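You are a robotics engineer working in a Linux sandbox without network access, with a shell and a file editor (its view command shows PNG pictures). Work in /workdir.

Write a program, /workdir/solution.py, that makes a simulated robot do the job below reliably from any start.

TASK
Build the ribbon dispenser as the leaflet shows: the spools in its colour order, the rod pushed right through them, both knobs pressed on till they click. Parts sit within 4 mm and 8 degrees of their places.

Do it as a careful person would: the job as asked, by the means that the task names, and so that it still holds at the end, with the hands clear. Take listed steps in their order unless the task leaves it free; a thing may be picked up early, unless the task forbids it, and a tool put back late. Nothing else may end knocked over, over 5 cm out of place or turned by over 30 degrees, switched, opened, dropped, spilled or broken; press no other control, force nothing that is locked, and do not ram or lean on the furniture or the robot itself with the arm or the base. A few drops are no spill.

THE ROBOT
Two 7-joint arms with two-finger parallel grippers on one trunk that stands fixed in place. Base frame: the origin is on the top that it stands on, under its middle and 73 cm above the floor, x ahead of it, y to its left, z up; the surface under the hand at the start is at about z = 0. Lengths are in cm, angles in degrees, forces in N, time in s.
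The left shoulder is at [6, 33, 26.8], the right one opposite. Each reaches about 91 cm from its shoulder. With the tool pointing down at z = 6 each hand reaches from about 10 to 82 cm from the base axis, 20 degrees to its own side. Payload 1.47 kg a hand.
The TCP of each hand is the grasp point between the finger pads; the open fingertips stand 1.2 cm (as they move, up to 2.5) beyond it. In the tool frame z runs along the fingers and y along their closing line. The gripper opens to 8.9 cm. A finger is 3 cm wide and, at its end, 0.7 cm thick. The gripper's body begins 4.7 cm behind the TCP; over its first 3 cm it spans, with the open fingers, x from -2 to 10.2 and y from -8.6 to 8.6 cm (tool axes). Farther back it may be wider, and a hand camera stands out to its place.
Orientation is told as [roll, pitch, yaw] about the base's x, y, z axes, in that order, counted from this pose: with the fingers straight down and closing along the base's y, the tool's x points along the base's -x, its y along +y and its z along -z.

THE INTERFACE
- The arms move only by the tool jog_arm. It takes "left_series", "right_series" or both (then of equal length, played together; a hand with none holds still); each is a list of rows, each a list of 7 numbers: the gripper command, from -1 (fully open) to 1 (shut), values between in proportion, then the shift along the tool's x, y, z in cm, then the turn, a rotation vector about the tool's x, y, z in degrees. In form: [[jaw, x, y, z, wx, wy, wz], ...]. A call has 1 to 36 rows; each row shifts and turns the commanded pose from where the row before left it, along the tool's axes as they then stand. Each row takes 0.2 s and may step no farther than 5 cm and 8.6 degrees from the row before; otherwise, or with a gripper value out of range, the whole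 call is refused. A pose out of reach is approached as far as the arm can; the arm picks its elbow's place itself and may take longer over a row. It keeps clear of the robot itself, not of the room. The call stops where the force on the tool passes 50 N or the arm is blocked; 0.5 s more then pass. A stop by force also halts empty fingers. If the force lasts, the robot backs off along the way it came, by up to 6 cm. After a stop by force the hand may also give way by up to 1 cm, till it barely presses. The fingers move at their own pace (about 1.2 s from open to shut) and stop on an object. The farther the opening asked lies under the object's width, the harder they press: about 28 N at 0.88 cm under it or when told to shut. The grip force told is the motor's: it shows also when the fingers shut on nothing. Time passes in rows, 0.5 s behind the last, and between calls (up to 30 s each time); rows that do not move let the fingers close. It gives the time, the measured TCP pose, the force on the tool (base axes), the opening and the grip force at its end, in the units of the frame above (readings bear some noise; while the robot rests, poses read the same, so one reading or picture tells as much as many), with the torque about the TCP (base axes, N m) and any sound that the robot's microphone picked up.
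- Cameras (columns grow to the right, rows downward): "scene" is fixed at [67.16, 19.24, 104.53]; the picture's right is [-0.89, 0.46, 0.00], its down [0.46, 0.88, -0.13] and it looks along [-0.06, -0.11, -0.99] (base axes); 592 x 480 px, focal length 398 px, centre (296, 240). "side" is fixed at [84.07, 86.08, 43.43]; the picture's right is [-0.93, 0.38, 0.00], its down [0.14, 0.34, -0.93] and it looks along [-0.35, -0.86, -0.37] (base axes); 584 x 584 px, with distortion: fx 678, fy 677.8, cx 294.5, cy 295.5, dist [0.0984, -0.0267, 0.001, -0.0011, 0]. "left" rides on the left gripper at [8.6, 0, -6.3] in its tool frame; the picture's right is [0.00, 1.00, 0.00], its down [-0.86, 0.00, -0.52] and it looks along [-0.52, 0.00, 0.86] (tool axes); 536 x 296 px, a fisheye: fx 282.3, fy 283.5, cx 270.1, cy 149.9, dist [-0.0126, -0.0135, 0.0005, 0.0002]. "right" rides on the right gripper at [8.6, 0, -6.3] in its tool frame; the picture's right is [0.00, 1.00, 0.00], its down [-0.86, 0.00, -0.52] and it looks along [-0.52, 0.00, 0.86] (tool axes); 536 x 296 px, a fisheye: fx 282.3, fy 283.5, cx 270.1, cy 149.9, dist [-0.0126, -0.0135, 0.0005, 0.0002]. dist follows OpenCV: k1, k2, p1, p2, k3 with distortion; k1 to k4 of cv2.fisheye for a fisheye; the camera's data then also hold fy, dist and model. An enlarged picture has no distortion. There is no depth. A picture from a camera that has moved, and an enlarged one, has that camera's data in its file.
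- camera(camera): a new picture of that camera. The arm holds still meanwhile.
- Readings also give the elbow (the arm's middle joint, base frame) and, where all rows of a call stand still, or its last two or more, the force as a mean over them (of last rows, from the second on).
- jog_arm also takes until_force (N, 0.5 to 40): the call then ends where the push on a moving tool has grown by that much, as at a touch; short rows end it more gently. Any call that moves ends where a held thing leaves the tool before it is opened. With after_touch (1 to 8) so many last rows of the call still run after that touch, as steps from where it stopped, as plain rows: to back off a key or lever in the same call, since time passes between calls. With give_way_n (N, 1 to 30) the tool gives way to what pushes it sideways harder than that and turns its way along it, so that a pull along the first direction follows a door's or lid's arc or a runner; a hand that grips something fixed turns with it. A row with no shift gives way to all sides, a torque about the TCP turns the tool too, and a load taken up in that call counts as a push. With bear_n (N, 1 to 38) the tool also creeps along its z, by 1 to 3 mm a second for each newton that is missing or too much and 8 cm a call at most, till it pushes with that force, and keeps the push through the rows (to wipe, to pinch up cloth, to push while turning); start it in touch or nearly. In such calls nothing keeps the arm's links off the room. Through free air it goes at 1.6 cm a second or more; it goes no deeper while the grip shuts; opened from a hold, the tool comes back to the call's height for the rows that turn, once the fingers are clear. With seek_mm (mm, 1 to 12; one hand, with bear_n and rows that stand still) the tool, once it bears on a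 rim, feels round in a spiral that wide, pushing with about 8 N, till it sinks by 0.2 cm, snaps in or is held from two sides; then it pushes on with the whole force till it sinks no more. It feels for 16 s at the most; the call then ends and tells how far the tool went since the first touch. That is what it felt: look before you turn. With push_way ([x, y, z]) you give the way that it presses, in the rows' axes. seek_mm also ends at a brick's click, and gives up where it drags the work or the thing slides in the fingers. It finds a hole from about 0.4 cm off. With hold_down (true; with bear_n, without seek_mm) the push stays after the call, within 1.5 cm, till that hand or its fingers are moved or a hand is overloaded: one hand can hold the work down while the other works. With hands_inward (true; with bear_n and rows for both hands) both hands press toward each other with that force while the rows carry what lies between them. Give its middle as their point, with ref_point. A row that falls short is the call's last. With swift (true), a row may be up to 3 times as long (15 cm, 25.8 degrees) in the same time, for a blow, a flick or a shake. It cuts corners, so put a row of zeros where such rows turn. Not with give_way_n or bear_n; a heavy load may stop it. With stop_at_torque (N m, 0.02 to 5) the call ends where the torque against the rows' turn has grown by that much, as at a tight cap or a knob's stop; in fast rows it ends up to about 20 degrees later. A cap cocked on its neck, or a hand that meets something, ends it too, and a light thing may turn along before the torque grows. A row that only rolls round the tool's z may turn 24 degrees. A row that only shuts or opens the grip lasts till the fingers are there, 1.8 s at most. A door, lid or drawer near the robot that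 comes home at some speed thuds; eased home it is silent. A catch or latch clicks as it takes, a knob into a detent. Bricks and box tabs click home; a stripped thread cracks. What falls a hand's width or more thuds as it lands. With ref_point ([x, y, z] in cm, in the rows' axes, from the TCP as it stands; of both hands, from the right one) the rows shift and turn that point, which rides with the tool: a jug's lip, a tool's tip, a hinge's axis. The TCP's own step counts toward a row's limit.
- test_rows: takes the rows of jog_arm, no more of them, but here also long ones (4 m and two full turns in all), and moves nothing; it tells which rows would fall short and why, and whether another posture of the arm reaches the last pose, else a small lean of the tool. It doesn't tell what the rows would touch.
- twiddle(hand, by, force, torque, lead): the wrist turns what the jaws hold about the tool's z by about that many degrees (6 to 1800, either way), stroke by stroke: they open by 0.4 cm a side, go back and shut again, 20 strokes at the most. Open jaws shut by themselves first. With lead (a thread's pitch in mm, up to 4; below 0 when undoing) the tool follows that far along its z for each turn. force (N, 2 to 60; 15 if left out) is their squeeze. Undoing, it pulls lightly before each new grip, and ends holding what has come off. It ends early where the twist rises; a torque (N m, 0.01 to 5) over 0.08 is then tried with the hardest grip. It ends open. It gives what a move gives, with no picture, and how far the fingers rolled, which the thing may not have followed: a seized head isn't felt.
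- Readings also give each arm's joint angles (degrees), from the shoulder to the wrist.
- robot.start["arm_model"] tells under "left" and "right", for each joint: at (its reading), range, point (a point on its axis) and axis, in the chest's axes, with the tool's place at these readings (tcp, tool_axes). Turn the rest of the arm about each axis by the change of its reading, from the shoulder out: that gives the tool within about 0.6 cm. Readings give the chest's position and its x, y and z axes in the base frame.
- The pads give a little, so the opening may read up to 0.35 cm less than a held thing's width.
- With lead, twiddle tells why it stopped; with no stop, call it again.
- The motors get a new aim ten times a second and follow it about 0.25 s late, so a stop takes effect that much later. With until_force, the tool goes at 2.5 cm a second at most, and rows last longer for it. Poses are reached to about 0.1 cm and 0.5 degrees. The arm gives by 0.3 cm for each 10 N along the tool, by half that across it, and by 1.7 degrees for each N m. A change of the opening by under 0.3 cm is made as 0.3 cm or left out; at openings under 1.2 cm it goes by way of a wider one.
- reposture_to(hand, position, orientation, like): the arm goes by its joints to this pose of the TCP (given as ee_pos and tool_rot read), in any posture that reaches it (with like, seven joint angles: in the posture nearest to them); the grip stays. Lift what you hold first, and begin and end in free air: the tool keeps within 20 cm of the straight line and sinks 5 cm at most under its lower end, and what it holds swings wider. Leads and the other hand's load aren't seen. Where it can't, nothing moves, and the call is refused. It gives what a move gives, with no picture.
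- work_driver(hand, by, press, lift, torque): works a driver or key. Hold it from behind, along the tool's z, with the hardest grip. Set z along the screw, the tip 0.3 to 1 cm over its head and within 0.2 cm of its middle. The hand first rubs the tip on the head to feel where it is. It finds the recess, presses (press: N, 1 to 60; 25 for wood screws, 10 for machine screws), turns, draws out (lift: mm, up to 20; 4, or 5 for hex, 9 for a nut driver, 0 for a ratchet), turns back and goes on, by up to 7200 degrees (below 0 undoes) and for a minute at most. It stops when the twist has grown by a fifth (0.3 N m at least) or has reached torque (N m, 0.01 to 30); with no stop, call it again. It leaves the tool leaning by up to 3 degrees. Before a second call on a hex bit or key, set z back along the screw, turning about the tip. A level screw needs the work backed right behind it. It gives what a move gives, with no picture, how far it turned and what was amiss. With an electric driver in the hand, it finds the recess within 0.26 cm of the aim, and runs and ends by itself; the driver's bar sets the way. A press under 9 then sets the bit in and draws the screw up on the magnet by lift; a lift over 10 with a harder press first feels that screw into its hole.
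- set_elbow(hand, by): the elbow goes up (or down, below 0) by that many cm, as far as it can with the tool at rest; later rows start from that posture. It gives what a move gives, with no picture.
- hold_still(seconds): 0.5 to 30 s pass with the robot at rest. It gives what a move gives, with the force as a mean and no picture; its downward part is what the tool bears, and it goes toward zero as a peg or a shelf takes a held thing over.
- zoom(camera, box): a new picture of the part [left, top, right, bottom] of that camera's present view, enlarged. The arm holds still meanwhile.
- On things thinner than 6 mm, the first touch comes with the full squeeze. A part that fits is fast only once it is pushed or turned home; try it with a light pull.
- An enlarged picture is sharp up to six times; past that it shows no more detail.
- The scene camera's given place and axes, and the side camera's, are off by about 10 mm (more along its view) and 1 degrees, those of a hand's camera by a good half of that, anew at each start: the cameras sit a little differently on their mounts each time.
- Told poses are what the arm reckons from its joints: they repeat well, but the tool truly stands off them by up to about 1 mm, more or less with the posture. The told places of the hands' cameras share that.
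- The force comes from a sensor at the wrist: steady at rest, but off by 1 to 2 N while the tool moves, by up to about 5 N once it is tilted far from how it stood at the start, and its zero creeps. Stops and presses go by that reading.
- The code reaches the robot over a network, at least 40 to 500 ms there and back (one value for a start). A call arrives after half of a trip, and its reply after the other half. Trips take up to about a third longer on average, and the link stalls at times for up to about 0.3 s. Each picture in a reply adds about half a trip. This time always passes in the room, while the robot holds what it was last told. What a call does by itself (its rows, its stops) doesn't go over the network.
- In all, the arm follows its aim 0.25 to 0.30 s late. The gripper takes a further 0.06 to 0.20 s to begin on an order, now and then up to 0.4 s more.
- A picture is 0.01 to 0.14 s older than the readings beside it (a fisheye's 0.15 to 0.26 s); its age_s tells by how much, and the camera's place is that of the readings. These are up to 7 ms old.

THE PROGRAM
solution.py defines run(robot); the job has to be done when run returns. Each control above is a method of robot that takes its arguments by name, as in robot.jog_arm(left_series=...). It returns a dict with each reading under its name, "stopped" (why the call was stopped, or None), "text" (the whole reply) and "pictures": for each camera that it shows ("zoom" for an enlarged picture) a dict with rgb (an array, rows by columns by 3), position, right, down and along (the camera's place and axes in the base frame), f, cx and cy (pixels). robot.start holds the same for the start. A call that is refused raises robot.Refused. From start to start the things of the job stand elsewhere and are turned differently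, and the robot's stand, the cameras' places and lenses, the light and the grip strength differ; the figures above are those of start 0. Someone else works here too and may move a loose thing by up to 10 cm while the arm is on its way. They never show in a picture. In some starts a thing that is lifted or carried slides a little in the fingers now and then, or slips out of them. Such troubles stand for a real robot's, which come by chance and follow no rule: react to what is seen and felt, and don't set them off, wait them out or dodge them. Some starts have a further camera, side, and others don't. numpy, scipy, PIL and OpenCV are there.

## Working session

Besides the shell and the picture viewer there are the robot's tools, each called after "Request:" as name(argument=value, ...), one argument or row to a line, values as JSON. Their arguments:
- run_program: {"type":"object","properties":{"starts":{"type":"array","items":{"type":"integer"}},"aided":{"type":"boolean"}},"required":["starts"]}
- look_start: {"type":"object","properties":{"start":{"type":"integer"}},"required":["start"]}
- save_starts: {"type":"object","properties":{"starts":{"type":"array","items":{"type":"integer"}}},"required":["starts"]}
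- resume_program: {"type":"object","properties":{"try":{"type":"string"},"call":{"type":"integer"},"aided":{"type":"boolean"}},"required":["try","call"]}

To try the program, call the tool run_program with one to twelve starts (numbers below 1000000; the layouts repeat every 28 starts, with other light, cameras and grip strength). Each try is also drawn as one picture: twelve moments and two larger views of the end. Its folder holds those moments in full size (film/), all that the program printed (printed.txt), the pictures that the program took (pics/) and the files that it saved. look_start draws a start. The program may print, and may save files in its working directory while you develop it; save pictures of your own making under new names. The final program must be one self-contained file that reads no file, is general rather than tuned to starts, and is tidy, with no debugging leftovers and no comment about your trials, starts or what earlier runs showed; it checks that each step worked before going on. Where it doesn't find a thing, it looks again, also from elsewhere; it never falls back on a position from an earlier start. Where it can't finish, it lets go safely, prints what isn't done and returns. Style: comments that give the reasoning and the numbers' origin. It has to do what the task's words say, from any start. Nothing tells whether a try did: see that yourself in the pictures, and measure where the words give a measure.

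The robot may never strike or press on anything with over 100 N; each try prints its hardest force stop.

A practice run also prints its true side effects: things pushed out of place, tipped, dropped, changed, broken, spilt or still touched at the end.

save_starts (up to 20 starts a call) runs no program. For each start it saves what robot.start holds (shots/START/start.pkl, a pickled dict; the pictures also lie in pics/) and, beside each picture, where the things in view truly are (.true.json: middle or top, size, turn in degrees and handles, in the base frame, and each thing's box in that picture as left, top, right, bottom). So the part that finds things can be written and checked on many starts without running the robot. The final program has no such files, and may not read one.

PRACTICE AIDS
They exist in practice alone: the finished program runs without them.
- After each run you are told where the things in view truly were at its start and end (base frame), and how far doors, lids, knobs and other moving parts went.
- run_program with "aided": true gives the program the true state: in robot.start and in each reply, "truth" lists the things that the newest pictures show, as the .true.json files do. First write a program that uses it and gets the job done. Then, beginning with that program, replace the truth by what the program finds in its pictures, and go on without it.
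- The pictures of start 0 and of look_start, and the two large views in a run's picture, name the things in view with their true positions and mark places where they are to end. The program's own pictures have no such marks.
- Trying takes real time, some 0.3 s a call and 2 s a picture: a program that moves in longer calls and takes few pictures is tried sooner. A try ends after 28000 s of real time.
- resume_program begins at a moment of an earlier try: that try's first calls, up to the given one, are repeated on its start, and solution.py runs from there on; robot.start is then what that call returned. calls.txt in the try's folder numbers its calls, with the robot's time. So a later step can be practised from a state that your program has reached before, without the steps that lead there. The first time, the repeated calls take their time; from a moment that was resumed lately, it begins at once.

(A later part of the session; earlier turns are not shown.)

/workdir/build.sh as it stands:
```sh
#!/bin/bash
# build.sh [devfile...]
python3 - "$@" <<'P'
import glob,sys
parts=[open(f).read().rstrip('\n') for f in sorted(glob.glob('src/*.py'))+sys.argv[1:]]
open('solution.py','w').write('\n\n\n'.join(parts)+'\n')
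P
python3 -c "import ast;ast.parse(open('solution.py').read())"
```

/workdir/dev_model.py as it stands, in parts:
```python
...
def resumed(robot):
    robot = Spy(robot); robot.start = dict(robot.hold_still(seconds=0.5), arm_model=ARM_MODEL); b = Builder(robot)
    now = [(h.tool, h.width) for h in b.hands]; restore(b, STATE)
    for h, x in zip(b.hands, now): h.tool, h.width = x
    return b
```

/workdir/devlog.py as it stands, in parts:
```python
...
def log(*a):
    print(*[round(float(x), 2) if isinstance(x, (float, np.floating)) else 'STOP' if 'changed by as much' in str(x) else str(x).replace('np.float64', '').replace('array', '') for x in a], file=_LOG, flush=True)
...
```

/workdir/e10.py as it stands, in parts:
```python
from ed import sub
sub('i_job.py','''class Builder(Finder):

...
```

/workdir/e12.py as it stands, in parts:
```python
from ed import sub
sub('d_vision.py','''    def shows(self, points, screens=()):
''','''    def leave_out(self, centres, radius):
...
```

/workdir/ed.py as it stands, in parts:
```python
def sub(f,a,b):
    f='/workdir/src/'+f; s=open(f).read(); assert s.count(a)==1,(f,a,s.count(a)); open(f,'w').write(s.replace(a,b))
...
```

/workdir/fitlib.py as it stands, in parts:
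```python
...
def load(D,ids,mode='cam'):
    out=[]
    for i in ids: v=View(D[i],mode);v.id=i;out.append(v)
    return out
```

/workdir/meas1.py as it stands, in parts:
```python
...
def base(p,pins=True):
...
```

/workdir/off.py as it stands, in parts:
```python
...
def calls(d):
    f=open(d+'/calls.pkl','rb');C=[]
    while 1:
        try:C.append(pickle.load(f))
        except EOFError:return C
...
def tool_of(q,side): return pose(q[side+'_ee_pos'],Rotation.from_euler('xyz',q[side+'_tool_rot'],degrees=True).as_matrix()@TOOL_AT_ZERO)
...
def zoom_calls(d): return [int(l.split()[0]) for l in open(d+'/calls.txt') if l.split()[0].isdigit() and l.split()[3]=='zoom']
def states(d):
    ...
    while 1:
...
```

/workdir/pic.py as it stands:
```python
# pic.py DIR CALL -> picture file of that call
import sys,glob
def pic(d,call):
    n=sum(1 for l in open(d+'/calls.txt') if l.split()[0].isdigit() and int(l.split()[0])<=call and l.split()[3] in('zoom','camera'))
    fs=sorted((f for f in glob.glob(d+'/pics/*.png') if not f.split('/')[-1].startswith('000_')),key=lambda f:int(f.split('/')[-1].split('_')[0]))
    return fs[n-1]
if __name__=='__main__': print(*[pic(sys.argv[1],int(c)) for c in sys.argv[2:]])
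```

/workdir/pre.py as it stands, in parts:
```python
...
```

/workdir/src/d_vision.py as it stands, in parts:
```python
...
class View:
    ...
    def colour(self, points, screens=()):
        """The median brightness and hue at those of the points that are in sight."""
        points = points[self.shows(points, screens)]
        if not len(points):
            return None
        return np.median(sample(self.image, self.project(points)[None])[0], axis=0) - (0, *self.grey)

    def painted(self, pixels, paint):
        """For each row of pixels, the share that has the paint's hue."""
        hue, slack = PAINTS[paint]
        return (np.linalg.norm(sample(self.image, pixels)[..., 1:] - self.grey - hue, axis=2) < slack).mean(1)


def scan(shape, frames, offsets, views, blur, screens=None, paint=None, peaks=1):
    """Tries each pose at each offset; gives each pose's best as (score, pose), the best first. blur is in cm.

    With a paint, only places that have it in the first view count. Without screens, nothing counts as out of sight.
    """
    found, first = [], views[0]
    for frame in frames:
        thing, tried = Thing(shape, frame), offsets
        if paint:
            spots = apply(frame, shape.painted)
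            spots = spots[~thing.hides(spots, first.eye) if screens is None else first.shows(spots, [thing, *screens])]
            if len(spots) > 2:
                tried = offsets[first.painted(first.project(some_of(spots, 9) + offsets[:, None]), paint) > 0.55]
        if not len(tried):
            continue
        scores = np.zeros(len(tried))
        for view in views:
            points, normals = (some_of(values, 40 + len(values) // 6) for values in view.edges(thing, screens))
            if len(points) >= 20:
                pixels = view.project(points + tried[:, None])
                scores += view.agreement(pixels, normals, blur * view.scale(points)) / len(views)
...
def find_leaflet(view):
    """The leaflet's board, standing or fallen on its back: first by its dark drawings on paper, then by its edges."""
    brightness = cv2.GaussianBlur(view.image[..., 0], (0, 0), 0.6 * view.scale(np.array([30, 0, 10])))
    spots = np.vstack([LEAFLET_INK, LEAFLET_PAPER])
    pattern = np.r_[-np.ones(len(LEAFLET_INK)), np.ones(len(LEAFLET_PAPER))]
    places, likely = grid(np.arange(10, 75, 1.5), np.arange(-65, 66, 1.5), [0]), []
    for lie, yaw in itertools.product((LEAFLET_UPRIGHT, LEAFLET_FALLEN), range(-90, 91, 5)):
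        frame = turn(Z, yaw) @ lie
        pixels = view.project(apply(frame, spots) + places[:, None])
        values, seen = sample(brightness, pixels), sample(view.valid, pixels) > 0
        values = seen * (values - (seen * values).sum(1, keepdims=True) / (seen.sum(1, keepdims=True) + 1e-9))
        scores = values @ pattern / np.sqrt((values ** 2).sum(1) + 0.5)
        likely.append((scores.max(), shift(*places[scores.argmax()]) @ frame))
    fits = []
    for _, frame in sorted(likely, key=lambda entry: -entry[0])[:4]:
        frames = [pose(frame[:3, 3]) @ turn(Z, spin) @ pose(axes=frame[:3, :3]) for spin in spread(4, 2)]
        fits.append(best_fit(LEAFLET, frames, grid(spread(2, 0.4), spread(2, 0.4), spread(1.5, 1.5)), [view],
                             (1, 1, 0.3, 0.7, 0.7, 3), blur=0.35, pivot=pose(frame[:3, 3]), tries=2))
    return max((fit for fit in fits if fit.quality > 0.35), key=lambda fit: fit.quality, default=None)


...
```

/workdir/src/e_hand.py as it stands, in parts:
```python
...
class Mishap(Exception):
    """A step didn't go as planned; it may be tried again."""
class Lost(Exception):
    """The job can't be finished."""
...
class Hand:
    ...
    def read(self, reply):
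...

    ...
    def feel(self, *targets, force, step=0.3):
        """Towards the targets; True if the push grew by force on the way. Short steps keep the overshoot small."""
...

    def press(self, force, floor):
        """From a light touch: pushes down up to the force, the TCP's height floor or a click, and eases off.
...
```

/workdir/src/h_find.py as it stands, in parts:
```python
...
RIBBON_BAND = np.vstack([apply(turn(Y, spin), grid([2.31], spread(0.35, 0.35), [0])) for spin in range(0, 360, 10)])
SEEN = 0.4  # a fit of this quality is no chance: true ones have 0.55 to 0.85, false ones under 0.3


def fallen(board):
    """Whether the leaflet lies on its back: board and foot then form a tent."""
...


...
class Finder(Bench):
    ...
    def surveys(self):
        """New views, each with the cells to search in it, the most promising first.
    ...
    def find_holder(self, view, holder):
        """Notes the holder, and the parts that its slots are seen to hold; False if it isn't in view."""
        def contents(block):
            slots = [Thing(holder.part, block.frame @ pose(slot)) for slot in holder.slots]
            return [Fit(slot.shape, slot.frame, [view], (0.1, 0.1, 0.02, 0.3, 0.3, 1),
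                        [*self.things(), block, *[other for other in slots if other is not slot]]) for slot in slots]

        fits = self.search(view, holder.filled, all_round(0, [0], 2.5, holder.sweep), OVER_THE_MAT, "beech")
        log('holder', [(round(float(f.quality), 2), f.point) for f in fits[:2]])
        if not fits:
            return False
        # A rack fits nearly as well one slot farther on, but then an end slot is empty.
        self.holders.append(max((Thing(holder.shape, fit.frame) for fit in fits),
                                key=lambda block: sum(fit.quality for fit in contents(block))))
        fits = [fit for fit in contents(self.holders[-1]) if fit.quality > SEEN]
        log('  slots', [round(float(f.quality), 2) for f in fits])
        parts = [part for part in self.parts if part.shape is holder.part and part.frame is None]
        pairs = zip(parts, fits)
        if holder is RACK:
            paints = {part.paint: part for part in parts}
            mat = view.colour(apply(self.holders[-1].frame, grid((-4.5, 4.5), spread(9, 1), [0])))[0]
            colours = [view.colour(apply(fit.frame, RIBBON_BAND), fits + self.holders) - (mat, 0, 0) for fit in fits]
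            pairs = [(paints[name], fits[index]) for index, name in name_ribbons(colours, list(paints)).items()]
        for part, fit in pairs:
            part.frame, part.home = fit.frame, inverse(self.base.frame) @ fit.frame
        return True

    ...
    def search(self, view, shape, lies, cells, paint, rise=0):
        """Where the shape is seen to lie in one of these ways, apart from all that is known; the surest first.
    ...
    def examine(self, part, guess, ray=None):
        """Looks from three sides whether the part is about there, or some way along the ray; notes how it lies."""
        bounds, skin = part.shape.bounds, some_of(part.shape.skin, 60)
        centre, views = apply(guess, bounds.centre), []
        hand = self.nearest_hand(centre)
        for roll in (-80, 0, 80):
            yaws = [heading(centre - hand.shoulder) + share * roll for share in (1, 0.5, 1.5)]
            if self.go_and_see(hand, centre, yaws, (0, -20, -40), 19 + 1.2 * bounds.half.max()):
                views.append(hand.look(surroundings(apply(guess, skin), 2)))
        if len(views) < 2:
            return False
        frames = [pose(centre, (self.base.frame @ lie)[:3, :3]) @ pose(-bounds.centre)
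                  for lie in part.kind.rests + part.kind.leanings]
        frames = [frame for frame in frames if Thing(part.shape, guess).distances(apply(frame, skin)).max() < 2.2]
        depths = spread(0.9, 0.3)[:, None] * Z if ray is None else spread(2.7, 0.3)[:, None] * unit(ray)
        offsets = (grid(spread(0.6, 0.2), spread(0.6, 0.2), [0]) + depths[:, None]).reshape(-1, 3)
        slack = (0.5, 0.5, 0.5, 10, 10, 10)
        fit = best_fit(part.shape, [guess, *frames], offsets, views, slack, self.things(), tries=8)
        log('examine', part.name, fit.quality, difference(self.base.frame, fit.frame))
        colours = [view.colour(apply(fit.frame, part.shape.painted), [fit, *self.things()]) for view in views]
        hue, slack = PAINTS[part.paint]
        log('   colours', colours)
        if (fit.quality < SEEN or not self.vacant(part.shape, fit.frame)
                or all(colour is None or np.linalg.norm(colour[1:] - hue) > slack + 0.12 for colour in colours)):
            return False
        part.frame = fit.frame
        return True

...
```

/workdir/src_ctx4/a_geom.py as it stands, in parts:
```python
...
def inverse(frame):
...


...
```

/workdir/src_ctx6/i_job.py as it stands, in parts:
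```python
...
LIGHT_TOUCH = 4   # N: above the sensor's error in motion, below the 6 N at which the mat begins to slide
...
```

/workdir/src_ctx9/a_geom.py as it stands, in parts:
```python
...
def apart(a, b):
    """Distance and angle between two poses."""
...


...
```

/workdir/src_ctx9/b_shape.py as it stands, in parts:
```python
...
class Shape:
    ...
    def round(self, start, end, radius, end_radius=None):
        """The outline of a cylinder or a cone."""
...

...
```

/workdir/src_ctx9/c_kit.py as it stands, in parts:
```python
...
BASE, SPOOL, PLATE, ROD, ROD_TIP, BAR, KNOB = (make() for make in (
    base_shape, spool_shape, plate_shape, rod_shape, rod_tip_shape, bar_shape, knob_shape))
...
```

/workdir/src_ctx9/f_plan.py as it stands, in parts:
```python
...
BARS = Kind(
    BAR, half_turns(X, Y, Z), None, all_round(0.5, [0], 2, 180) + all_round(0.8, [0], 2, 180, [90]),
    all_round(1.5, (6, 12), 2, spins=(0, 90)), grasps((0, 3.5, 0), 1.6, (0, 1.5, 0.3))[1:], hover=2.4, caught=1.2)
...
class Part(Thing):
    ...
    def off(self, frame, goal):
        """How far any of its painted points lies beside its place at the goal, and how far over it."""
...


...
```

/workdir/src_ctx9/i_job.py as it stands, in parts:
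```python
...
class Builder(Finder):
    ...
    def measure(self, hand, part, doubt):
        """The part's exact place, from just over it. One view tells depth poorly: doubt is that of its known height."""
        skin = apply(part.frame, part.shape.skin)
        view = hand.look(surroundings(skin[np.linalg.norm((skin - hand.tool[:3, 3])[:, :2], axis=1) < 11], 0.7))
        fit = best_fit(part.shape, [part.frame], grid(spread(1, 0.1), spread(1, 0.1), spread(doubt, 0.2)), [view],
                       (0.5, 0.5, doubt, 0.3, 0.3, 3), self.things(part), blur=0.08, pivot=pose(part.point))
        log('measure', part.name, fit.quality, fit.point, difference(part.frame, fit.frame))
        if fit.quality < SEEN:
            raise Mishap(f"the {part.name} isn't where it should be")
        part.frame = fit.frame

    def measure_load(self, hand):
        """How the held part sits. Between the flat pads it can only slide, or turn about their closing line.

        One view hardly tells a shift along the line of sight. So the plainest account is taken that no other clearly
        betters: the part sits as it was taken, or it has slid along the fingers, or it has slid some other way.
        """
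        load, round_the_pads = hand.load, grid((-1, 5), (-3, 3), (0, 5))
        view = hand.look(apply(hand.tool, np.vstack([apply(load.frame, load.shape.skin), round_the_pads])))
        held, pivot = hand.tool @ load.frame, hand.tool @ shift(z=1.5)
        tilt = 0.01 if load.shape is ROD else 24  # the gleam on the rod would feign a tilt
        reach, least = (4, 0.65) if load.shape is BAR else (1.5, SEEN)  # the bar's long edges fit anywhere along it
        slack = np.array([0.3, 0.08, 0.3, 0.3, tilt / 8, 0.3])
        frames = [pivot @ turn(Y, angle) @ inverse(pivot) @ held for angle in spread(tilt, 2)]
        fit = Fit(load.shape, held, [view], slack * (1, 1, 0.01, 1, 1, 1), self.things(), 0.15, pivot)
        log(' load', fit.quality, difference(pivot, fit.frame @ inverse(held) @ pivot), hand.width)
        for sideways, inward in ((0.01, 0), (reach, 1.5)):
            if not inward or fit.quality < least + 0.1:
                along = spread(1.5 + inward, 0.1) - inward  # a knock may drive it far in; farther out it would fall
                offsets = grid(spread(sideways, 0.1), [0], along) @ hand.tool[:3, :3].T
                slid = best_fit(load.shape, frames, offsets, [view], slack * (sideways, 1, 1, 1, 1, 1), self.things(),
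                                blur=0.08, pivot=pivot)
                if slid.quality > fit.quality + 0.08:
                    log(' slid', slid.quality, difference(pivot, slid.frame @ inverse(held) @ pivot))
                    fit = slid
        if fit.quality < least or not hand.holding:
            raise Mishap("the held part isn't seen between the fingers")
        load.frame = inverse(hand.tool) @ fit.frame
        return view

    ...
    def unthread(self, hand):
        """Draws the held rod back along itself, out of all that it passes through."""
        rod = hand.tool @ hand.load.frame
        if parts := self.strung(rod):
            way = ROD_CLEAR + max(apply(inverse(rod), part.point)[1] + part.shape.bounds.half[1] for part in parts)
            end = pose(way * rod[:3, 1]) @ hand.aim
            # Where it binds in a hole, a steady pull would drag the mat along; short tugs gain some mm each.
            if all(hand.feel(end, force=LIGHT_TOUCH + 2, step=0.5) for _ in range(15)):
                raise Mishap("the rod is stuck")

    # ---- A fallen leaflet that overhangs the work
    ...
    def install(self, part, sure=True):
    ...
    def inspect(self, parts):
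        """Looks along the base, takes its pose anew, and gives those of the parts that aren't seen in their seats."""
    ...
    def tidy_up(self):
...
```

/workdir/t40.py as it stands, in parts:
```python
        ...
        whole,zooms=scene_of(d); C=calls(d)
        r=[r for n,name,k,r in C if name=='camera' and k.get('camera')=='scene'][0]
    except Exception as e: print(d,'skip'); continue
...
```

```bash
cd /workdir && python3 - <<'E'
s=open('t40.py').read()
s=s.replace("r=[r for n,name,k,r in C if name=='camera' and k.get('camera')=='scene'][0]","z=zoom_calls(d)[0]; r=[r for n,name,k,r in C if n<z][-1]")
open('t40.py','w').write(s)
E
(timeout 570 python3 t40.py runs/037* runs/035* runs/023* > a.txt 2>&1 &  timeout 570 python3 t40.py runs/032* runs/031* runs/025* > b.txt 2>&1; wait); cat a.txt b.txt | sort -k2,2V | sed 's/_start/ /; s/\.0//g'
```

```text
                                                                                                                  ~~~~^^^^
                                                                                                                  ~~~~^^^^
             ~~~~~~~~~~~~~~~^^^^^^^^^^^^^^^^^^^^^^^^^^^^^^^^^^^^^^^^^^^^^^
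             ~~~~~~~~~~~~~~~^^^^^^^^^^^^^^^^^^^^^^^^^^^^^^^^^^^^^^^^^^^^^^
StopIteration
StopIteration
032 2016 L0 (0.83, 466, [19, 4, 14], True) ['0.83'] 70
032 2017 L1 (0.85, 466, [24, -6, 12], True) ['0.85'] 73
035 2018 L2 (0.87, 357, [20, -3, 12], True) ['0.87'] 41
035 2019 L3 (0.89, 354, [36, -45, 13], True) ['0.89'] 36
037 2803 L3 (0.78, 442, [38, -46, 15], True) ['0.76'] 29
037 2831 L3 (0.83, 397, [38, -45, 12], True) ['0.82'] 39
035 2020 L4 (0.8, 466, [20, 4, 13], True) ['0.8'] 38
035 2021 L5 (0.82, 449, [22, 2, 15], True) ['0.82'] 26
037 2806 L6 (0.82, 377, [22, 4, 14], True) ['0.83'] 40
037 2807 L7 (0.7, 455, [20, -1, 14], True) ['0.8'] 37
037 2808 L8 (0.73, 466, [21, -0, 15], True) ['0.81'] 60
032 2025 L9 (0.82, 462, [21, 7, 14], True) ['0.82'] 35
032 2026 L10 (0.79, 438, [41, -43, 12], True) [] 41
037 2811 L11 (0.82, 378, [23, -1, 13], True) ['0.82'] 42
037 2812 L12 (0.75, 466, [23, 3, 12], True) ['0.76'] 42
037 2813 L13 (0.87, 366, [18, -6, 15], True) ['0.87'] 42
035 2031 L15 (0.83, 466, [22, -3, 14], True) ['0.83'] 43
032 2032 L16 (0.9, 308, [23, -4, 11], True) ['0.9'] 40
037 2817 L17 (0.88, 428, [52, -49, 10], True) ['0.85'] 50
037 2845 L17 (0.95, 357, [54, -51, 11], True) [] 50
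035 2042 L26 (0.83, 412, [45, -46, 13], True) ['0.85'] 49
    b.robot.camera=lambda camera:{'pictures':{'scene':whole}}; b.robot.zoom=lambda camera,box:{'pictures':{'zoom':next(it)}}
    b.robot.camera=lambda camera:{'pictures':{'scene':whole}}; b.robot.zoom=lambda camera,box:{'pictures':{'zoom':next(it)}}
    view=b.overview(); f=find_leaflet(view)
    view=b.overview(); f=find_leaflet(view)
runs/032 2018 skip
runs/032 2019 skip
runs/032 2020 skip
  File "/workdir/src/h_find.py", line 42, in overview
  File "/workdir/src/h_find.py", line 42, in overview
  File "/workdir/t40.py", line 10, in <module>
  File "/workdir/t40.py", line 10, in <module>
  File "/workdir/t40.py", line 9, in <lambda>
  File "/workdir/t40.py", line 9, in <lambda>
Traceback (most recent call last):
Traceback (most recent call last):
```

```bash
cd /workdir && cat > e13.py <<'E'
from ed import sub
sub('d_vision.py','if fit.quality > 0.35), key','if fit.quality > 0.45), key')
sub('h_find.py','''SEEN = 0.4  # a fit of this quality is no chance: true ones have 0.55 to 0.85, false ones under 0.3
''','''SEEN = 0.4           # true fits have a quality of 0.55 to 0.95, those that arise by chance under 0.3
PLAINLY_SEEN = 0.65  # more than a long part gets where it is fitted some way along itself
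''')
sub('h_find.py','''or some way along the ray; notes how it lies."""''','''or some way along the ray; its fit, or None."""''')
sub('h_find.py','''        if len(views) < 2:
            return False
''','''        if len(views) < 2:
            return None
''')
s=open('src/h_find.py').read()
i=s.index('''            return False
        part.frame = fit.frame
        return True

    def locate''')
s=s[:i]+'''            return None
        return fit

    def sightings(self, part, last):
        """What close looks show at the places where the part may be, the likeliest first."""
        kind, tried = part.kind, []
        if last is not None:
            yield self.examine(part, last)
        for count, (view, cells) in enumerate(self.surveys()):
            for lies, paint in ((kind.rests, part.paint), (kind.leanings, part.paint), (kind.rests, None)):
                for fit in self.search(view, part.shape, lies, cells, paint, rise=9)[:3]:
                    if all(apart(fit.frame, other)[0] > 1.5 for other in tried):
                        tried.append(fit.frame)
                        yield self.examine(part, fit.frame, fit.point - view.eye)
            for place in (part.seat, part.home):  # between its neighbours, little of it shows from far
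                if count == 0 and place is not None:
                    yield self.examine(part, self.base.frame @ place)

    def locate(self, part):
        """Finds a part that may have been moved or have fallen. A middling fit counts if no better one turns up."""
        last, part.frame, fits = part.frame, None, []
        for fit in filter(None, self.sightings(part, last)):
            fits.append(fit)
            if fit.quality > PLAINLY_SEEN:
                break
        if not fits:
            raise Lost(f"the {part.name} is nowhere to be seen")
        part.frame = max(fits, key=lambda fit: fit.quality).frame
'''
open('src/h_find.py','w').write(s)
sub('i_job.py','''        reach, least = (4, 0.65) if load.shape is BAR else (1.5, SEEN)  # the bar's long edges fit anywhere along it
''','''        reach, least = (4, PLAINLY_SEEN) if load.shape is BAR else (1.5, SEEN)
''')
sub('i_job.py','''        if fit.quality < SEEN:
            raise Mishap(f"the {part.name} isn't where''','''        if fit.quality < (PLAINLY_SEEN if part.kind is BARS else SEEN):
            raise Mishap(f"the {part.name} isn't where''')
E
python3 e13.py
grep -B14 -A9 "MISHAP" runs/037_start2811/log.txt | cut -c1-170 | grep -v "   press" | head -64
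```

```text
 slid 0.66 [-0.    0.    0.08 -0.    0.74 -0.03]
 base 0.79 497 [ 0.01 -0.    0.  ] 0.79 [ 0.01 -0.    0.  ]
 hover [ 0.02 -0.02  0.02 -0.1  -0.01  0.01]
 down True 0.96 [ 0.02  0.   -0.96 -0.1   0.09  0.01] [-0.7  0.5  0.2]
   eased [40.81 -9.64  6.34] [-0.6 -0.2 -0.2]
 load 0.74 [-0.04 -0.01  0.   -0.   -0.84  0.05] 4.97
 pressed 0.15
measure orange spool 0.86 [ 40.74 -10.16   4.72] [-0.25  0.09 -0.02  0.03  0.    0.08]
 off orange spool 0.38 -0.15
MISHAP the orange spool isn't in its place yet 130
== orange spool 1 call 131 t 239.6
  repostured left [ 35.7 -14.3 -43.2 106.3  -9.9  84.4   4. ] [ 12.8 -11.1 -23.9 106.7  -4.7  83.6  -0.5] [ 5.61 35.3  56.48]
  repostured left [ 12.8 -11.1 -23.9 106.7  -4.7  83.6  -0.5] [ -4.8 -10.2  -8.3 106.8  -1.6  83.3  -3.1] [ 5.9  33.71 56.61]
examine orange spool 0.87 [-0.26 -8.21  1.45  0.02 -0.    0.06]
   colours [([4.35, 0.55, 0.78]), ([4.12, 0.56, 0.78]), ([4.36, 0.57, 0.87])]
 off orange spool 0.27 -0.05
 off orange spool 0.27 -0.05
== yellow spool 0 call 148 t 266.1
 off yellow spool 29.99 -0.79
--
 base 0.79 525 [-0.    0.02  0.  ] 0.79 [-0.    0.02  0.  ]
 hover [ 0.02  0.03  0.03  0.    0.22 -0.14]
 down True 1.02 [-0.03  0.03 -1.02 -0.1   0.22 -0.14] [-0.7  0.6  0.6]
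   eased [40.78  4.37  6.34] [ 0.2 -0.3  1. ]
 load 0.6 [-0.02 -0.01  0.    0.   -0.45  0.  ] 4.97
 pressed 0.12
measure pink spool 0.83 [40.74  4.03  4.77] [-0.24  0.12  0.03  0.    0.   -0.01]
 off pink spool 0.38 -0.1
MISHAP the pink spool isn't in its place yet 306
== pink spool 1 call 307 t 533.5
examine pink spool 0.85 [-0.38  5.93  1.38 -0.07  0.36 -0.27]
   colours [([ 4.89,  0.44, -0.07]), ([ 4.75,  0.44, -0.06]), ([4.42, 0.48, 0.01])]
 off pink spool 0.38 -0.11
plan pink spool right 4.85 (([-0.07,  0.  ,  0.  ]), (42.63561674110531)) (([ 0.,  0., -0.]), (43.24620614724694)) 22814 2
measure pink spool 0.72 [40.88  3.97  4.76] [ 0.14 -0.03  0.01  0.02 -0.    0.75]
 at False [ 0.02 -0.07 -0.03 -0.2  -0.05  0.11] [-0.3 -0.3  0.3]
 grip 4.97 [ 0.2 -0.1  0.5]
 load 0.69 [-0.06 -0.04 -0.   -0.    1.59  0.03] 4.97
--
 base 0.8 321 [-0.01 -0.01  0.  ] 0.8 [-0.01 -0.01  0.  ]
 hover [ 0.02  0.05 -0.07  0.1  -0.11  0.03]
 down True 0.98 [ 0.03 -0.02 -0.98  0.2  -0.01  0.03] [-0.9  1.1  0.2]
   eased [40.7   9.16  6.41] [0.3 0.5 0.3]
 load 0.63 [-0.02  0.01  0.   -0.   -0.48 -0.02] 4.97
 pressed 0.15
measure black spool 0.83 [40.7   8.68  4.74] [-0.25  0.07 -0.    0.04  0.    0.15]
 off black spool 0.39 -0.13
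MISHAP the black spool isn't in its place yet 400
== black spool 1 call 401 t 686.7
examine black spool 0.83 [-0.36 10.66  1.34  0.3   0.28  0.19]
   colours [([ 3.99, -0.02, -0.1 ]), ([ 3.56, -0.02, -0.08]), ([ 3.51,  0.01, -0.05])]
 off black spool 0.37 -0.15
plan black spool left 4.59 (([ 0.3,  0. , -0. ]), (124.78867120081418)) (([ 0.,  0., -0.]), (124.35406805451584)) 20299 2
measure black spool 0.82 [40.72  8.67  4.72] [-0.   -0.02  0.01 -0.05 -0.   -0.03]
 at False [ 0.01 -0.    0.01  0.1  -0.05  0.09] [-0.3  0.5  0.5]
 grip 4.91 [0.  0.2 0.8]
 load 0.84 [ 0.01 -0.01  0.   -0.   -0.14 -0.01] 4.91
```

```bash
cd /workdir && grep -E "^slide| ridge| slid \[|^leaflet|MISHAP|END|== rod| push| tip " runs/037_start2817/log.txt | cut -c1-150
```

```text
leaflet 0.85 [ 52.66 -50.02  10.32]
slide [-3.8  -8.16  0.  ] 92.35
 ridge [ 0.1  -0.01 -0.31] [-0.5 -0.2  0.4]
 slid [-3.67 -8.06 -2.11] [0.5 2.8 5. ]
leaflet 0.8 [ 48.73 -54.79   9.52]
slide [ 0.13 -3.39  0.  ] 94.1
 ridge [ 0.07 -0.01 -0.23] [-0.4  0.   0.9]
 slid [ 0.52 -3.55 -0.27] [-2.   3.   6.6]
leaflet 0.79 [ 48.55 -55.86   9.51]
slide [ 0.31 -2.32  0.  ] 93.72
 ridge [ 0.01  0.02 -0.25] [-0.3  0.   0.7]
 slid [ 0.62 -2.43 -0.31] [-2.2  3.4  7.2]
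leaflet 0.83 [ 48.54 -56.36   9.52]
slide [ 0.32 -1.81  0.  ] 93.56
 ridge [ 0.08  0.02 -0.16] [-0.2  0.1  0.7]
 slid [ 0.62 -1.84 -0.27] [-2.8  3.4  6.6]
leaflet 0.82 [ 48.58 -56.66   9.5 ]
slide [ 0.28 -1.52  0.  ] 93.47
 ridge [-0.   -0.04 -0.2 ] [-0.1  0.   0.7]
 slid [ 0.58 -1.56 -0.21] [-2.3  3.6  7.3]
leaflet 0.82 [ 48.62 -56.88   9.51]
slide [ 0.24 -1.3   0.  ] 93.36
 ridge [-0.01  0.03 -0.24] [-0.2 -0.1  0.5]
 slid [ 0.48 -1.36 -0.26] [-1.7  2.9  7. ]
leaflet 0.83 [ 49.03 -57.4    9.76]
MISHAP the leaflet doesn't slide as it should 204
MISHAP the first end plate isn't in its place yet 477
== rod 0 call 550 t 879.7
 tip 0.66 [ 0.04 -0.01  0.01] 0.66 [0.31 0.09 0.24]
 push False [[-0.02, 21.11, -0.11], [0.11, -6.79, 0.04]] [ 0.2 -0.1 -0.5]
 push False [[0.0, 13.14, -0.09], [0.11, -14.76, -0.04]] [ 0.4 -0.3 -0.8]
 push False [[-0.07, 5.2, -0.11], [-0.02, -22.7, -0.01]] [-0.1  0.  -0.4]
 push True [[-0.09, 4.56, -0.1], [-0.2, -23.34, -0.24]] [ 0.2 -0.3 -0.2]
MISHAP the rod is stuck 607
== rod 1 call 625 t 1012.9
 push True [[-0.08, 22.5, -0.07], [-0.02, -5.4, 0.02]] [ 1.1 -0.3 -0.2]
MISHAP the rod is stuck 669
== rod 2 call 696 t 1114.7
 tip 0.73 [-0.02  0.07 -0.03] 0.61 [0.07 0.06 0.64]
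 push False [[0.0, 21.1, -0.23], [0.08, -6.8, -0.18]] [ 0.3  0.2 -0.7]
 push False [[0.07, 13.05, -0.33], [0.12, -14.85, -0.24]] [ 0.   0.1 -0.2]
 push False [[-0.06, 5.09, -0.17], [-0.16, -22.81, -0.24]] [ 0.4 -0.1  0.1]
 push True [[-0.06, 1.76, -0.14], [-0.13, -26.14, -0.23]] [0.9 0.1 0.4]
 tip 0.73 [-0.07  0.07 -0.03] 0.63 [0.02 0.07 0.16]
 push False [[0.05, 21.07, 0.12], [0.12, -6.83, 0.16]] [ 0.3 -0.1 -0.8]
 push False [[-0.01, 13.09, 0.24], [0.07, -14.81, 0.19]] [ 0.3  0.1 -1.2]
 push False [[0.09, 5.09, 0.21], [0.16, -22.81, 0.16]] [ 0.6 -0.3 -0.9]
 push False [[0.02, 0.88, 0.27], [0.03, -27.02, 0.17]] [ 0.1  0.  -1.2]
 push end [[0.04, -0.07, 0.02], [0.05, -27.97, -0.08]] [-0.4  0.5 -1. ]
slide [2.37 4.66 0.  ] 93.35
 ridge [ 0.06  0.06 -0.14] [-0.7  0.4  0.7]
 slid [ 2.6   4.25 -0.2 ] [-2.8 -2.8  6.4]
leaflet 0.83 [ 50.72 -54.25   9.51]
slide [0.67 1.51 0.  ] 88.86
 ridge [ 0.03  0.02 -0.16] [-0.5  0.1  0.1]
 slid [-0.04  1.88 -0.22] [-3.  -3.7  6.2]
leaflet 0.83 [ 50.67 -53.66   9.51]
slide [0.72 0.92 0.  ] 88.65
END 944 1521.9 [0, 2]
```

```bash
cd /workdir && for d in runs/02[35]_* runs/03[1257]_*; do [ -f $d/log.txt ] || continue; n=${d##*start}; t=$(grep -c " push True" $d/log.txt); e=$(grep -c " push " $d/log.txt); [ $e -gt 0 ] && echo -n "$n(L$((n%28))):$t "; done; echo; grep -H " push True" runs/02[35]_*/log.txt runs/03[1257]_*/log.txt | sed 's/runs.//; s/.log.txt://' | cut -c1-120; sed -n '/== rod 0/,/== rod 2/p' runs/037_start2817/log.txt | cut -c1-170 | head -60
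```

```text
1008(L0):0 1019(L11):1 1021(L13):1 1024(L16):1 1026(L18):1 1027(L19):1 1074(L10):1 1010(L2):2 1014(L6):1 1017(L9):1 1050(L14):0 1051(L15):1 1052(L16):1 1090(L26):0 1102(L10):1 1123(L3):2 1038(L2):0 1040(L4):0 1049(L13):0 1054(L18):0 1055(L19):0 1078(L14):0 1079(L15):0 1080(L16):0 1151(L3):0 2016(L0):0 2017(L1):0 2025(L9):0 2032(L16):0 2035(L19):0 2043(L27):0 2018(L2):0 2019(L3):0 2020(L4):0 2021(L5):1 2031(L15):0 2042(L26):0 2054(L10):0 2061(L17):0 2089(L17):0 2117(L17):0 2803(L3):0 2806(L6):0 2807(L7):0 2808(L8):0 2811(L11):0 2812(L12):0 2813(L13):0 2817(L17):3 2831(L3):0 
023_start1019 push True [[0.03, 0.07, -0.11], [0.04, -27.83, -0.09]] [-0.6  1.2  0.1]
023_start1021 push True [[0.05, -0.11, 0.12], [0.19, -28.01, 0.23]] [ 0.   0.9 -0.8]
023_start1024 push True [[-0.06, -0.1, 0.05], [0.02, -28.0, -0.01]] [ 0.   1.2 -0.3]
023_start1026 push True [[0.0, -0.11, 0.03], [0.07, -28.01, 0.1]] [-0.4  0.5 -1. ]
023_start1027 push True [[-0.06, -0.08, -0.03], [-0.04, -27.98, -0.09]] [ 0.2  0.2 -0.1]
023_start1074 push True [[-0.04, -0.03, -0.05], [-0.09, -27.93, 0.01]] [-0.6  0.9 -1.6]
025_start1010 push True [[-0.03, 26.64, 0.01], [-0.13, -1.26, 0.05]] [ 0.4  0.7 -0.1]
025_start1010 push True [[0.02, 26.93, 0.11], [0.03, -0.97, 0.12]] [-0.1 -1.9 -0.4]
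025_start1014 push True [[0.06, -0.16, -0.0], [0.2, -28.06, -0.13]] [-0.2  1.7  0.1]
025_start1017 push True [[-0.06, -0.14, -0.04], [-0.12, -28.04, -0.06]] [-0.4  0.9 -1.3]
025_start1051 push True [[0.03, 0.01, -0.11], [0.08, -27.89, -0.05]] [ 0.1  0.8 -0.5]
025_start1052 push True [[0.13, 1.97, -0.03], [0.34, -25.93, 0.01]] [ 0.7  2.4 -0.5]
025_start1102 push True [[0.04, -0.02, -0.14], [0.08, -27.92, -0.19]] [-1.  -0.6 -0.4]
025_start1123 push True [[0.05, 2.05, -0.06], [0.04, -25.85, -0.02]] [-0.2 -0.4  0.7]
025_start1123 push True [[0.03, -0.06, -0.09], [0.03, -27.96, -0.21]] [-0.8  0.1  0.5]
035_start2021 push True [[-0.01, 29.15, -0.05], [0.03, 1.25, -0.33]] [0.4 1.3 0. ]
037_start2817 push True [[-0.09, 4.56, -0.1], [-0.2, -23.34, -0.24]] [ 0.2 -0.3 -0.2]
037_start2817 push True [[-0.08, 22.5, -0.07], [-0.02, -5.4, 0.02]] [ 1.1 -0.3 -0.2]
037_start2817 push True [[-0.06, 1.76, -0.14], [-0.13, -26.14, -0.23]] [0.9 0.1 0.4]
== rod 0 call 550 t 879.7
 off rod 12.99 -1.7
plan rod left 3.2 (([-0., -0.,  0.]), (-6.661829665839605)) (([-0., -0.,  0.]), (6.702336716877852)) 2026 2
measure rod 0.86 [51.99 -3.72  3.16] [ 0.05 -0.19 -0.   -0.01  0.    0.29]
 at False [-0.    0.01  0.02 -0.1  -0.01 -0.07] [ 0.  -0.1  0. ]
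 grip 1.75 [ 0.3 -0.2  0.4]
 load 0.78 [-0.05  0.   -0.    0.    0.    0.  ] 1.75
  repostured right [ 22.4  15.8  20.6 112.6 -17.   70.9 -24. ] [ 40.1  14.7   1.3 112.9 -12.   69.8 -27.9] [ 15.48 -24.78  53.81]
 tip 0.66 [ 0.04 -0.01  0.01] 0.66 [0.31 0.09 0.24]
 push False [[-0.02, 21.11, -0.11], [0.11, -6.79, 0.04]] [ 0.2 -0.1 -0.5]
 load 0.82 [0.02 0.02 0.   0.   0.   0.04] 1.75
 push False [[0.0, 13.14, -0.09], [0.11, -14.76, -0.04]] [ 0.4 -0.3 -0.8]
 load 0.82 [-0.01 -0.    0.    0.    0.    0.02] 1.75
 push False [[-0.07, 5.2, -0.11], [-0.02, -22.7, -0.01]] [-0.1  0.  -0.4]
 load 0.83 [-0.02 -0.02  0.   -0.    0.   -0.08] 1.75
 push True [[-0.09, 4.56, -0.1], [-0.2, -23.34, -0.24]] [ 0.2 -0.3 -0.2]
MISHAP the rod is stuck 607
== rod 1 call 625 t 1012.9
  repostured right [ 18.3   3.3  22.7 105.8  -1.3  71.1  19.7] [ 33.8   3.    6.6 105.9  -0.3  71.2  18.9] [ 11.29 -28.69  55.8 ]
examine rod 0.8 [ 0.17 35.7  -1.1  -6.59 -0.01 -0.16]
   colours [([4.36, 0.72, 0.31]), ([4.35, 0.81, 0.27]), ([4.46, 0.72, 0.23])]
 off rod 22.7 -2.67
plan rod right 6.36 (([-4.67, -4.66,  0.  ]), (-108.36477556618337)) (([-0., -0.,  0.]), (-76.63906011985637)) 2160 38
  repostured right [ 43.8   1.4  21.1 132.5  -7.2  48.3  76.6] [ 43.8   1.3  21.1 132.5  -7.2  48.3  76.6] [  8.7  -27.8   56.01]
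  repostured right [ 46.3   6.9  20.2 134.2 -13.   42.5 121.2] [ 64.6   6.4   1.8 134.3  -9.7  42.1 118.7] [  9.51 -25.31  55.31]
measure rod 0.74 [26.51  3.56  2.26] [ 0.05  0.09  0.01  0.01 -0.02  0.14]
 at False [-0.01 -0.03  0.04  0.12  0.22  0.01] [ 0.1  0.1 -0.1]
 grip 1.79 [ 0.5  0.  -0.1]
 load 0.57 [ 0.02 -0.02 -0.    0.    0.   -0.05] 1.79
 slid 0.68 [-0.   -0.01 -0.09  0.    0.   -0.05]
 push True [[-0.08, 22.5, -0.07], [-0.02, -5.4, 0.02]] [ 1.1 -0.3 -0.2]
MISHAP the rod is stuck 669
 load 0.68 [ 0.03 -0.01  0.    0.    0.   -0.04] 1.75
 base 0.84 105 [ 0.03  0.05 -0.  ] 0.83 [ 0.04  0.06 -0.  ]
 hover [ 0.01  0.03 -0.03  0.   -0.02 -0.17]
 down True 0.01 [ 0.    0.01 -0.01  0.    0.08 -0.17] [0.2 0.1 0. ]
== rod 2 call 696 t 1114.7
```

```bash
cd /workdir; python3 - <<'E'
exec(open('/workdir/off.py').read())
d='/workdir/runs/037_start2817'
C=calls(d); S=states(d); n0=max(n for n in S if n<590); B=S[n0][1]['hands'][0]['base']
t0=0
for n,name,k,r in C:
    side='left' if n<626 else 'right'
    if (586<=n<=624 or 652<=n<=680) and name=='jog_arm':
        T=inverse(B)@tool_of(r,side)
        hp=re.search(r'hardest press[^\n]*',r['text'])
        print(n,round(r['t']-t0,1),T[:3,3].round(2),(np.array(r[side+'_contact_force'])@B[:3,:3]).round(1),k.get('until_force'),'S' if r['stopped'] else '',hp.group(0)[13:50] if hp else '')
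    t0=r['t']
E
```

```text
588 8.0 [-0.09 21.07  2.75] [ 0.1 -0.1  0.2] 4.0  
589 1.6 [-0.05 20.15  2.75] [-0.1  0.1 -0.4] 4.0  
592 2.3 [-0.08 19.48  2.78] [-0.1 -0.4 -0.2] 4.0 S 
593 6.4 [ 0.1  33.08  2.96] [0.6 0.3 0.6] 6 S 
594 1.1 [ 0.03 33.22  2.98] [ 0.4 -0.8  0.1] 6 S 
595 1.2 [ 0.04 33.44  2.98] [ 0.1 -0.4  0.2] 6 S 
596 1.1 [ 0.07 33.57  2.96] [-0.   0.4  0.5] 6 S 
597 1.2 [ 0.06 33.75  2.96] [ 0.4 -0.8  0.3] 6 S 
598 1.1 [ 0.09 33.88  2.97] [ 0.1 -0.6 -0.1] 6 S 
599 1.1 [ 0.04 34.01  2.95] [-0.1  0.2  0.1] 6 S 
600 1.2 [ 0.14 34.15  2.95] [0.4 0.6 0.1] 6 S 
601 1.1 [ 0.09 34.37  2.92] [ 0.4 -0.6  0.3] 6 S 
602 1.2 [ 0.09 34.51  2.95] [ 0.6 -0.6  0.3] 6 S 
603 1.1 [ 0.05 34.62  2.97] [ 0.6 -0.2  0.1] 6 S 
604 1.1 [ 0.05 34.69  2.98] [ 0.4 -1.7  0.1] 6 S 
605 1.1 [ 0.06 34.78  2.97] [ 0.4 -0.6  0.1] 6 S 
606 1.1 [ 0.07 34.98  2.91] [0.6 0.  0. ] 6 S 
607 1.2 [ 0.09 35.1   2.99] [ 0.7 -0.7  0.7] 6 S 
608 1.1 [ 0.12 35.28  2.87] [ 0.3  0.6 -0.1] 6 S 
609 1.2 [ 0.08 35.59  2.94] [ 0.6 -0.1  0. ] 6 S 
610 1.2 [ 0.1  35.71  2.97] [0.6 0.8 0. ] 6 S 
611 1.2 [ 0.07 35.93  2.98] [ 0.8 -0.2  0.5] 6 S 
612 1.1 [ 0.07 36.1   2.93] [ 0.6  0.6 -0.1] 6 S 
613 1.2 [ 0.1  36.34  3.  ] [ 0.4 -0.5 -0.2] 6 S 
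614 1.2 [ 0.1  36.55  2.96] [ 0.4 -0.8  0.2] 6 S 
615 1.1 [ 0.09 36.67  3.02] [ 0.1 -1.  -0. ] 6 S 
616 1.1 [ 0.07 36.75  3.03] [ 0.4 -1.2 -0. ] 6 S 
617 1.1 [ 0.07 36.88  2.96] [0.8 1.  0.5] 6 S 
618 1.2 [ 0.09 37.09  2.95] [ 0.5  0.5 -0.1] 6 S 
619 1.2 [ 0.07 37.25  2.99] [ 0.6 -0.1  0.2] 6 S 
620 1.1 [ 0.12 37.37  2.98] [ 0.6 -0.4  0. ] 6 S 
621 1.1 [ 0.11 37.48  2.97] [ 0.4  0.4 -0.3] 6 S 
622 1.2 [ 0.07 37.7   3.01] [ 0.8 -0.9  0.2] 6 S 
623 2.7 [ 0.04 37.66  0.38] [ 0.1 -1.3  0.7] 4 S 
624 1.4 [ 0.06 37.71  0.38] [ 0.  -0.4 -0. ] None  
654 4.4 [-0.3  37.47  3.28] [ 0.6 -1.  -0.2] 4.0 S 
655 1.3 [-0.25 37.9   3.21] [ 0.2 -1.1 -0.1] 6 S 
656 1.1 [-0.23 38.03  3.29] [ 0.1  0.1 -0.2] 6 S 
657 1.2 [-0.23 38.22  3.29] [ 0.3 -0.3 -0.4] 6 S 
658 1.2 [-0.25 38.34  3.19] [ 0.3 -0.8 -0.1] 6 S 
659 1.1 [-0.26 38.5   3.36] [0.4 0.1 0.1] 6 S 
660 1.2 [-0.26 38.72  3.24] [0.2 0.4 0.2] 6 S 
661 1.2 [-0.24 38.96  3.28] [ 0.3  0.7 -0.2] 6 S 
662 1.3 [-0.33 39.2   3.27] [ 0.2 -0.4 -0.4] 6 S 
663 1.1 [-0.29 39.39  3.26] [ 0.4 -0.4 -0.4] 6 S 
664 1.2 [-0.26 39.55  3.28] [-0.   0.8 -0.3] 6 S 
665 1.3 [-0.28 39.84  3.22] [ 0.1 -0.4 -0.8] 6 S 
666 1.1 [-0.23 39.96  3.35] [ 0.3  0.4 -0.5] 6 S 
667 1.3 [-0.31 40.22  3.2 ] [ 0.1  0.  -0.3] 6 S 
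668 1.1 [-0.33 40.4   3.29] [ 0.1  0.8 -0.2] 6 S 
669 1.2 [-0.29 40.56  3.25] [-0.1  0.1 -0.5] 6 S 
670 1.2 [-0.27 40.65  3.25] [ 0.8 -0.6 -0.7] 6 S 
671 1.1 [-0.28 40.85  3.25] [ 0.3  0.1 -0.1] 6 S 
672 1.2 [-0.25 41.02  3.31] [ 0.1 -0.6 -0.8] 6 S 
673 1.2 [-0.31 41.21  3.3 ] [ 0.2 -0.1 -0.3] 6 S 
674 1.2 [-0.28 41.4   3.27] [ 0.2  0.2 -0.1] 6 S 
675 1.3 [-0.29 41.66  3.24] [ 0.3 -1.  -0.7] 6 S 
676 1.1 [-0.36 41.79  3.23] [ 0.2  0.6 -0.5] 6 S 
677 1.2 [-0.29 41.94  3.19] [ 0.3 -1.7 -0.5] 6 S 
678 1.2 [-0.3  42.09  3.22] [ 0.1 -0.1  0.1] 6 S 
679 1.1 [-0.32 42.2   3.26] [ 0.3 -0.1 -0.2] 6 S 
680 1.2 [-0.33 42.34  3.25] [ 0.2 -0.1 -0.3] 6 S 
```

```bash
cd /workdir && cat > e14.py <<'E'
from ed import sub
sub('i_job.py','''            # Where it binds in a hole, a steady pull would drag the mat along; short tugs gain some mm each.
            if all(hand.feel(end, force=LIGHT_TOUCH + 2, step=0.5) for _ in range(15)):
                raise Mishap("the rod is stuck")
''','''            # Where it binds in a hole, a steady pull would drag the mat along; short tugs gain a mm or two each.
            while all(hand.feel(end, force=LIGHT_TOUCH + 2, step=0.5) for _ in range(10)):
                before, way = way, apart(hand.tool, end)[0]
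                if way > before - 0.5:
                    raise Mishap("the rod is stuck")
''')
E
python3 e14.py; cat dev_res.py; cat mkres.py; sed -n 487,498p runs/037_start2808/calls.txt
```

```text
def run(robot):
    b = resumed(robot)
    b.hands[1].mount = b.hands[1].told_mount @ nudge(np.array([-0.06, 0.046, -0.074, 0.558, -0.474, -0.041]))
    b.hands[1].base = shift(51.824, -21.79, 3.37) @ turn(Z, 45.302)
    b.first_view.grey = mat_hue(b.first_view, b.base.frame)
    for h in [RACK, RACK, PLATE_STAND, ROD_RESTS]: b.find_holder(b.first_view, h)
    b.find_loose_parts(b.first_view)
    print(b.make_way(), apply(inverse(b.base.frame) @ b.leaflet[1].frame, (-19, 21, 0)), b.base.point)
    b.slide_leaflet(b.leaflet_home)
    print(apply(inverse(b.base.frame) @ b.leaflet[1].frame, (-19, 21, 0)), b.base.point)
# mkres.py RUNDIR CALL: writes dev_model.py with the arm model and the builder's state, for resumed runs: b = resumed(robot)
import pickle,sys,base64
exec(open('off.py').read())
d,c=sys.argv[1],int(sys.argv[2]); S=states(d); s=S[max(n for n in S if n<=c)][1]
m=FakeRobot(int(d.split('start')[-1])).start['arm_model']
w,z=scene_of(d,0); big=mosaic(w,z,3); big['rgb']=cv2.imencode('.jpg',big['rgb'],[1,88])[1].tobytes()
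s['big']=big; s['scene_cam']=s['scene_fix']@told_camera(w) if 'scene_fix' in s else s['scene_cam']
src=open('off.py').read(); src=src[src.index('def restore'):src.index('def at(')]
open('dev_model.py','w').write('import base64\nARM_MODEL = %r\nSTATE = pickle.loads(base64.b64decode(%r))\n'%(m,base64.b64encode(pickle.dumps(s)))+src+'''def resumed(robot):
    robot = Spy(robot); robot.start = dict(robot.hold_still(seconds=0.5), arm_model=ARM_MODEL); b = Builder(robot)
    now = [(h.tool, h.width) for h in b.hands]; restore(b, STATE)
    for h, x in zip(b.hands, now): h.tool, h.width = x
    b.first_view = View(dict(STATE['big'], rgb=cv2.imdecode(np.frombuffer(STATE['big']['rgb'], np.uint8), 1)), STATE['scene_cam'])
    return b
''')
487 803.6 s hold_still
488 803.6 s zoom
489 807.2 s jog_arm
490 809.3 s jog_arm
491 812.9 s jog_arm
492 815.4 s jog_arm
493 816.4 s jog_arm
494 817.5 s hold_still
495 817.5 s zoom
496 819.3 s jog_arm
497 821.9 s jog_arm
498 824.4 s jog_arm
```

```bash
cd /workdir && cat > dev_res.py <<'E'
def run(robot):
    b = resumed(robot)
    b.install(b.parts[-3], sure=False)
    for p in b.parts[-2:]: b.install(p)
    print(b.inspect(b.parts)); b.tidy_up()
    log('END', b.robot.n, b.robot.t, [h.clicks for h in b.hands])
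E
python3 mkres.py runs/037_start2808 496; ./build.sh devlog.py dev_model.py dev_res.py
```

```text
(no output)
```

Request:
resume_program(
  try="037_start2808",
  call=496,
)

```text
start 2808: the program ran to its end; ended at 1094 s after 173 calls; force stops 0; side effects: none; picture: runs/038_start2808/film.png
truly, at the start (base frame, cm): dispenser end plate middle [44.0, -32.0, 4.7], turned 90.0 degrees; dispenser end plate middle [44.0, -26.0, 4.7], turned 90.0 degrees; red ribbon spool middle [57.2, -24.8, 4.0], turned 90.0 degrees; orange ribbon spool middle [57.3, 25.0, 4.0], turned 90.0 degrees; yellow ribbon spool middle [57.2, -33.2, 4.0], turned 90.0 degrees; green ribbon spool middle [57.3, 16.6, 4.0], turned 90.0 degrees; teal ribbon spool middle [57.2, -20.6, 4.0], turned 90.0 degrees; blue ribbon spool middle [57.3, 33.4, 4.0], turned 90.0 degrees; purple ribbon spool middle [57.2, -37.4, 4.0], turned 90.0 degrees; pink ribbon spool middle [57.3, 29.2, 4.0], turned 90.0 degrees; white ribbon spool middle [57.2, -29.0, 4.0], turned 90.0 degrees; black ribbon spool middle [57.3, 20.8, 4.0], turned 90.0 degrees; dispenser rod middle [53.9, -2.1, 3.1], turned 90.0 degrees; ribbon guide bar middle [60.0, -2.0, 1.6], turned 90.0 degrees; push-on knob middle [48.0, 20.0, 2.0], turned 90.0 degrees; push-on knob middle [48.0, 27.0, 2.0], turned 90.0 degrees
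truly, at the end (base frame, cm): dispenser end plate middle [41.0, -14.9, 4.9], turned 90.0 degrees; dispenser end plate middle [41.1, 10.7, 4.9], turned 90.0 degrees; red ribbon spool middle [41.0, -12.6, 4.8], turned 90.0 degrees; orange ribbon spool middle [41.1, -10.4, 4.8], turned 90.0 degrees; yellow ribbon spool middle [41.0, -8.0, 4.8], turned 90.0 degrees; green ribbon spool middle [40.9, -5.6, 4.8], turned 90.0 degrees; teal ribbon spool middle [41.0, -3.3, 4.8], turned 90.0 degrees; blue ribbon spool middle [41.0, -0.9, 4.8], turned 90.0 degrees; purple ribbon spool middle [41.1, 1.5, 4.8], turned 90.0 degrees; pink ribbon spool middle [40.9, 3.8, 4.8], turned 90.0 degrees; white ribbon spool middle [41.1, 6.1, 4.8], turned 90.0 degrees; black ribbon spool middle [40.9, 8.6, 4.8], turned 90.0 degrees; dispenser rod middle [41.1, -1.7, 4.6], turned 90.0 degrees; ribbon guide bar middle [46.2, -2.0, 4.1], turned 90.0 degrees; push-on knob middle [46.2, -12.6, 5.5], turned 60.0 degrees; push-on knob middle [46.3, 8.4, 5.5], turned 60.0 degrees
[]
```

```bash
cd /workdir && grep -E "examine|MISHAP|END" runs/038*/log.txt | cut -c1-120; ./build.sh devlog.py
```

```text
examine guide bar 0.41 [18.97 -0.38 -0.68  2.84 94.73  5.39]
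examine guide bar 0.93 [17.66  2.85 -1.62  0.05 -0.13  0.45]
END 173 1094.1 [1, 1]
```

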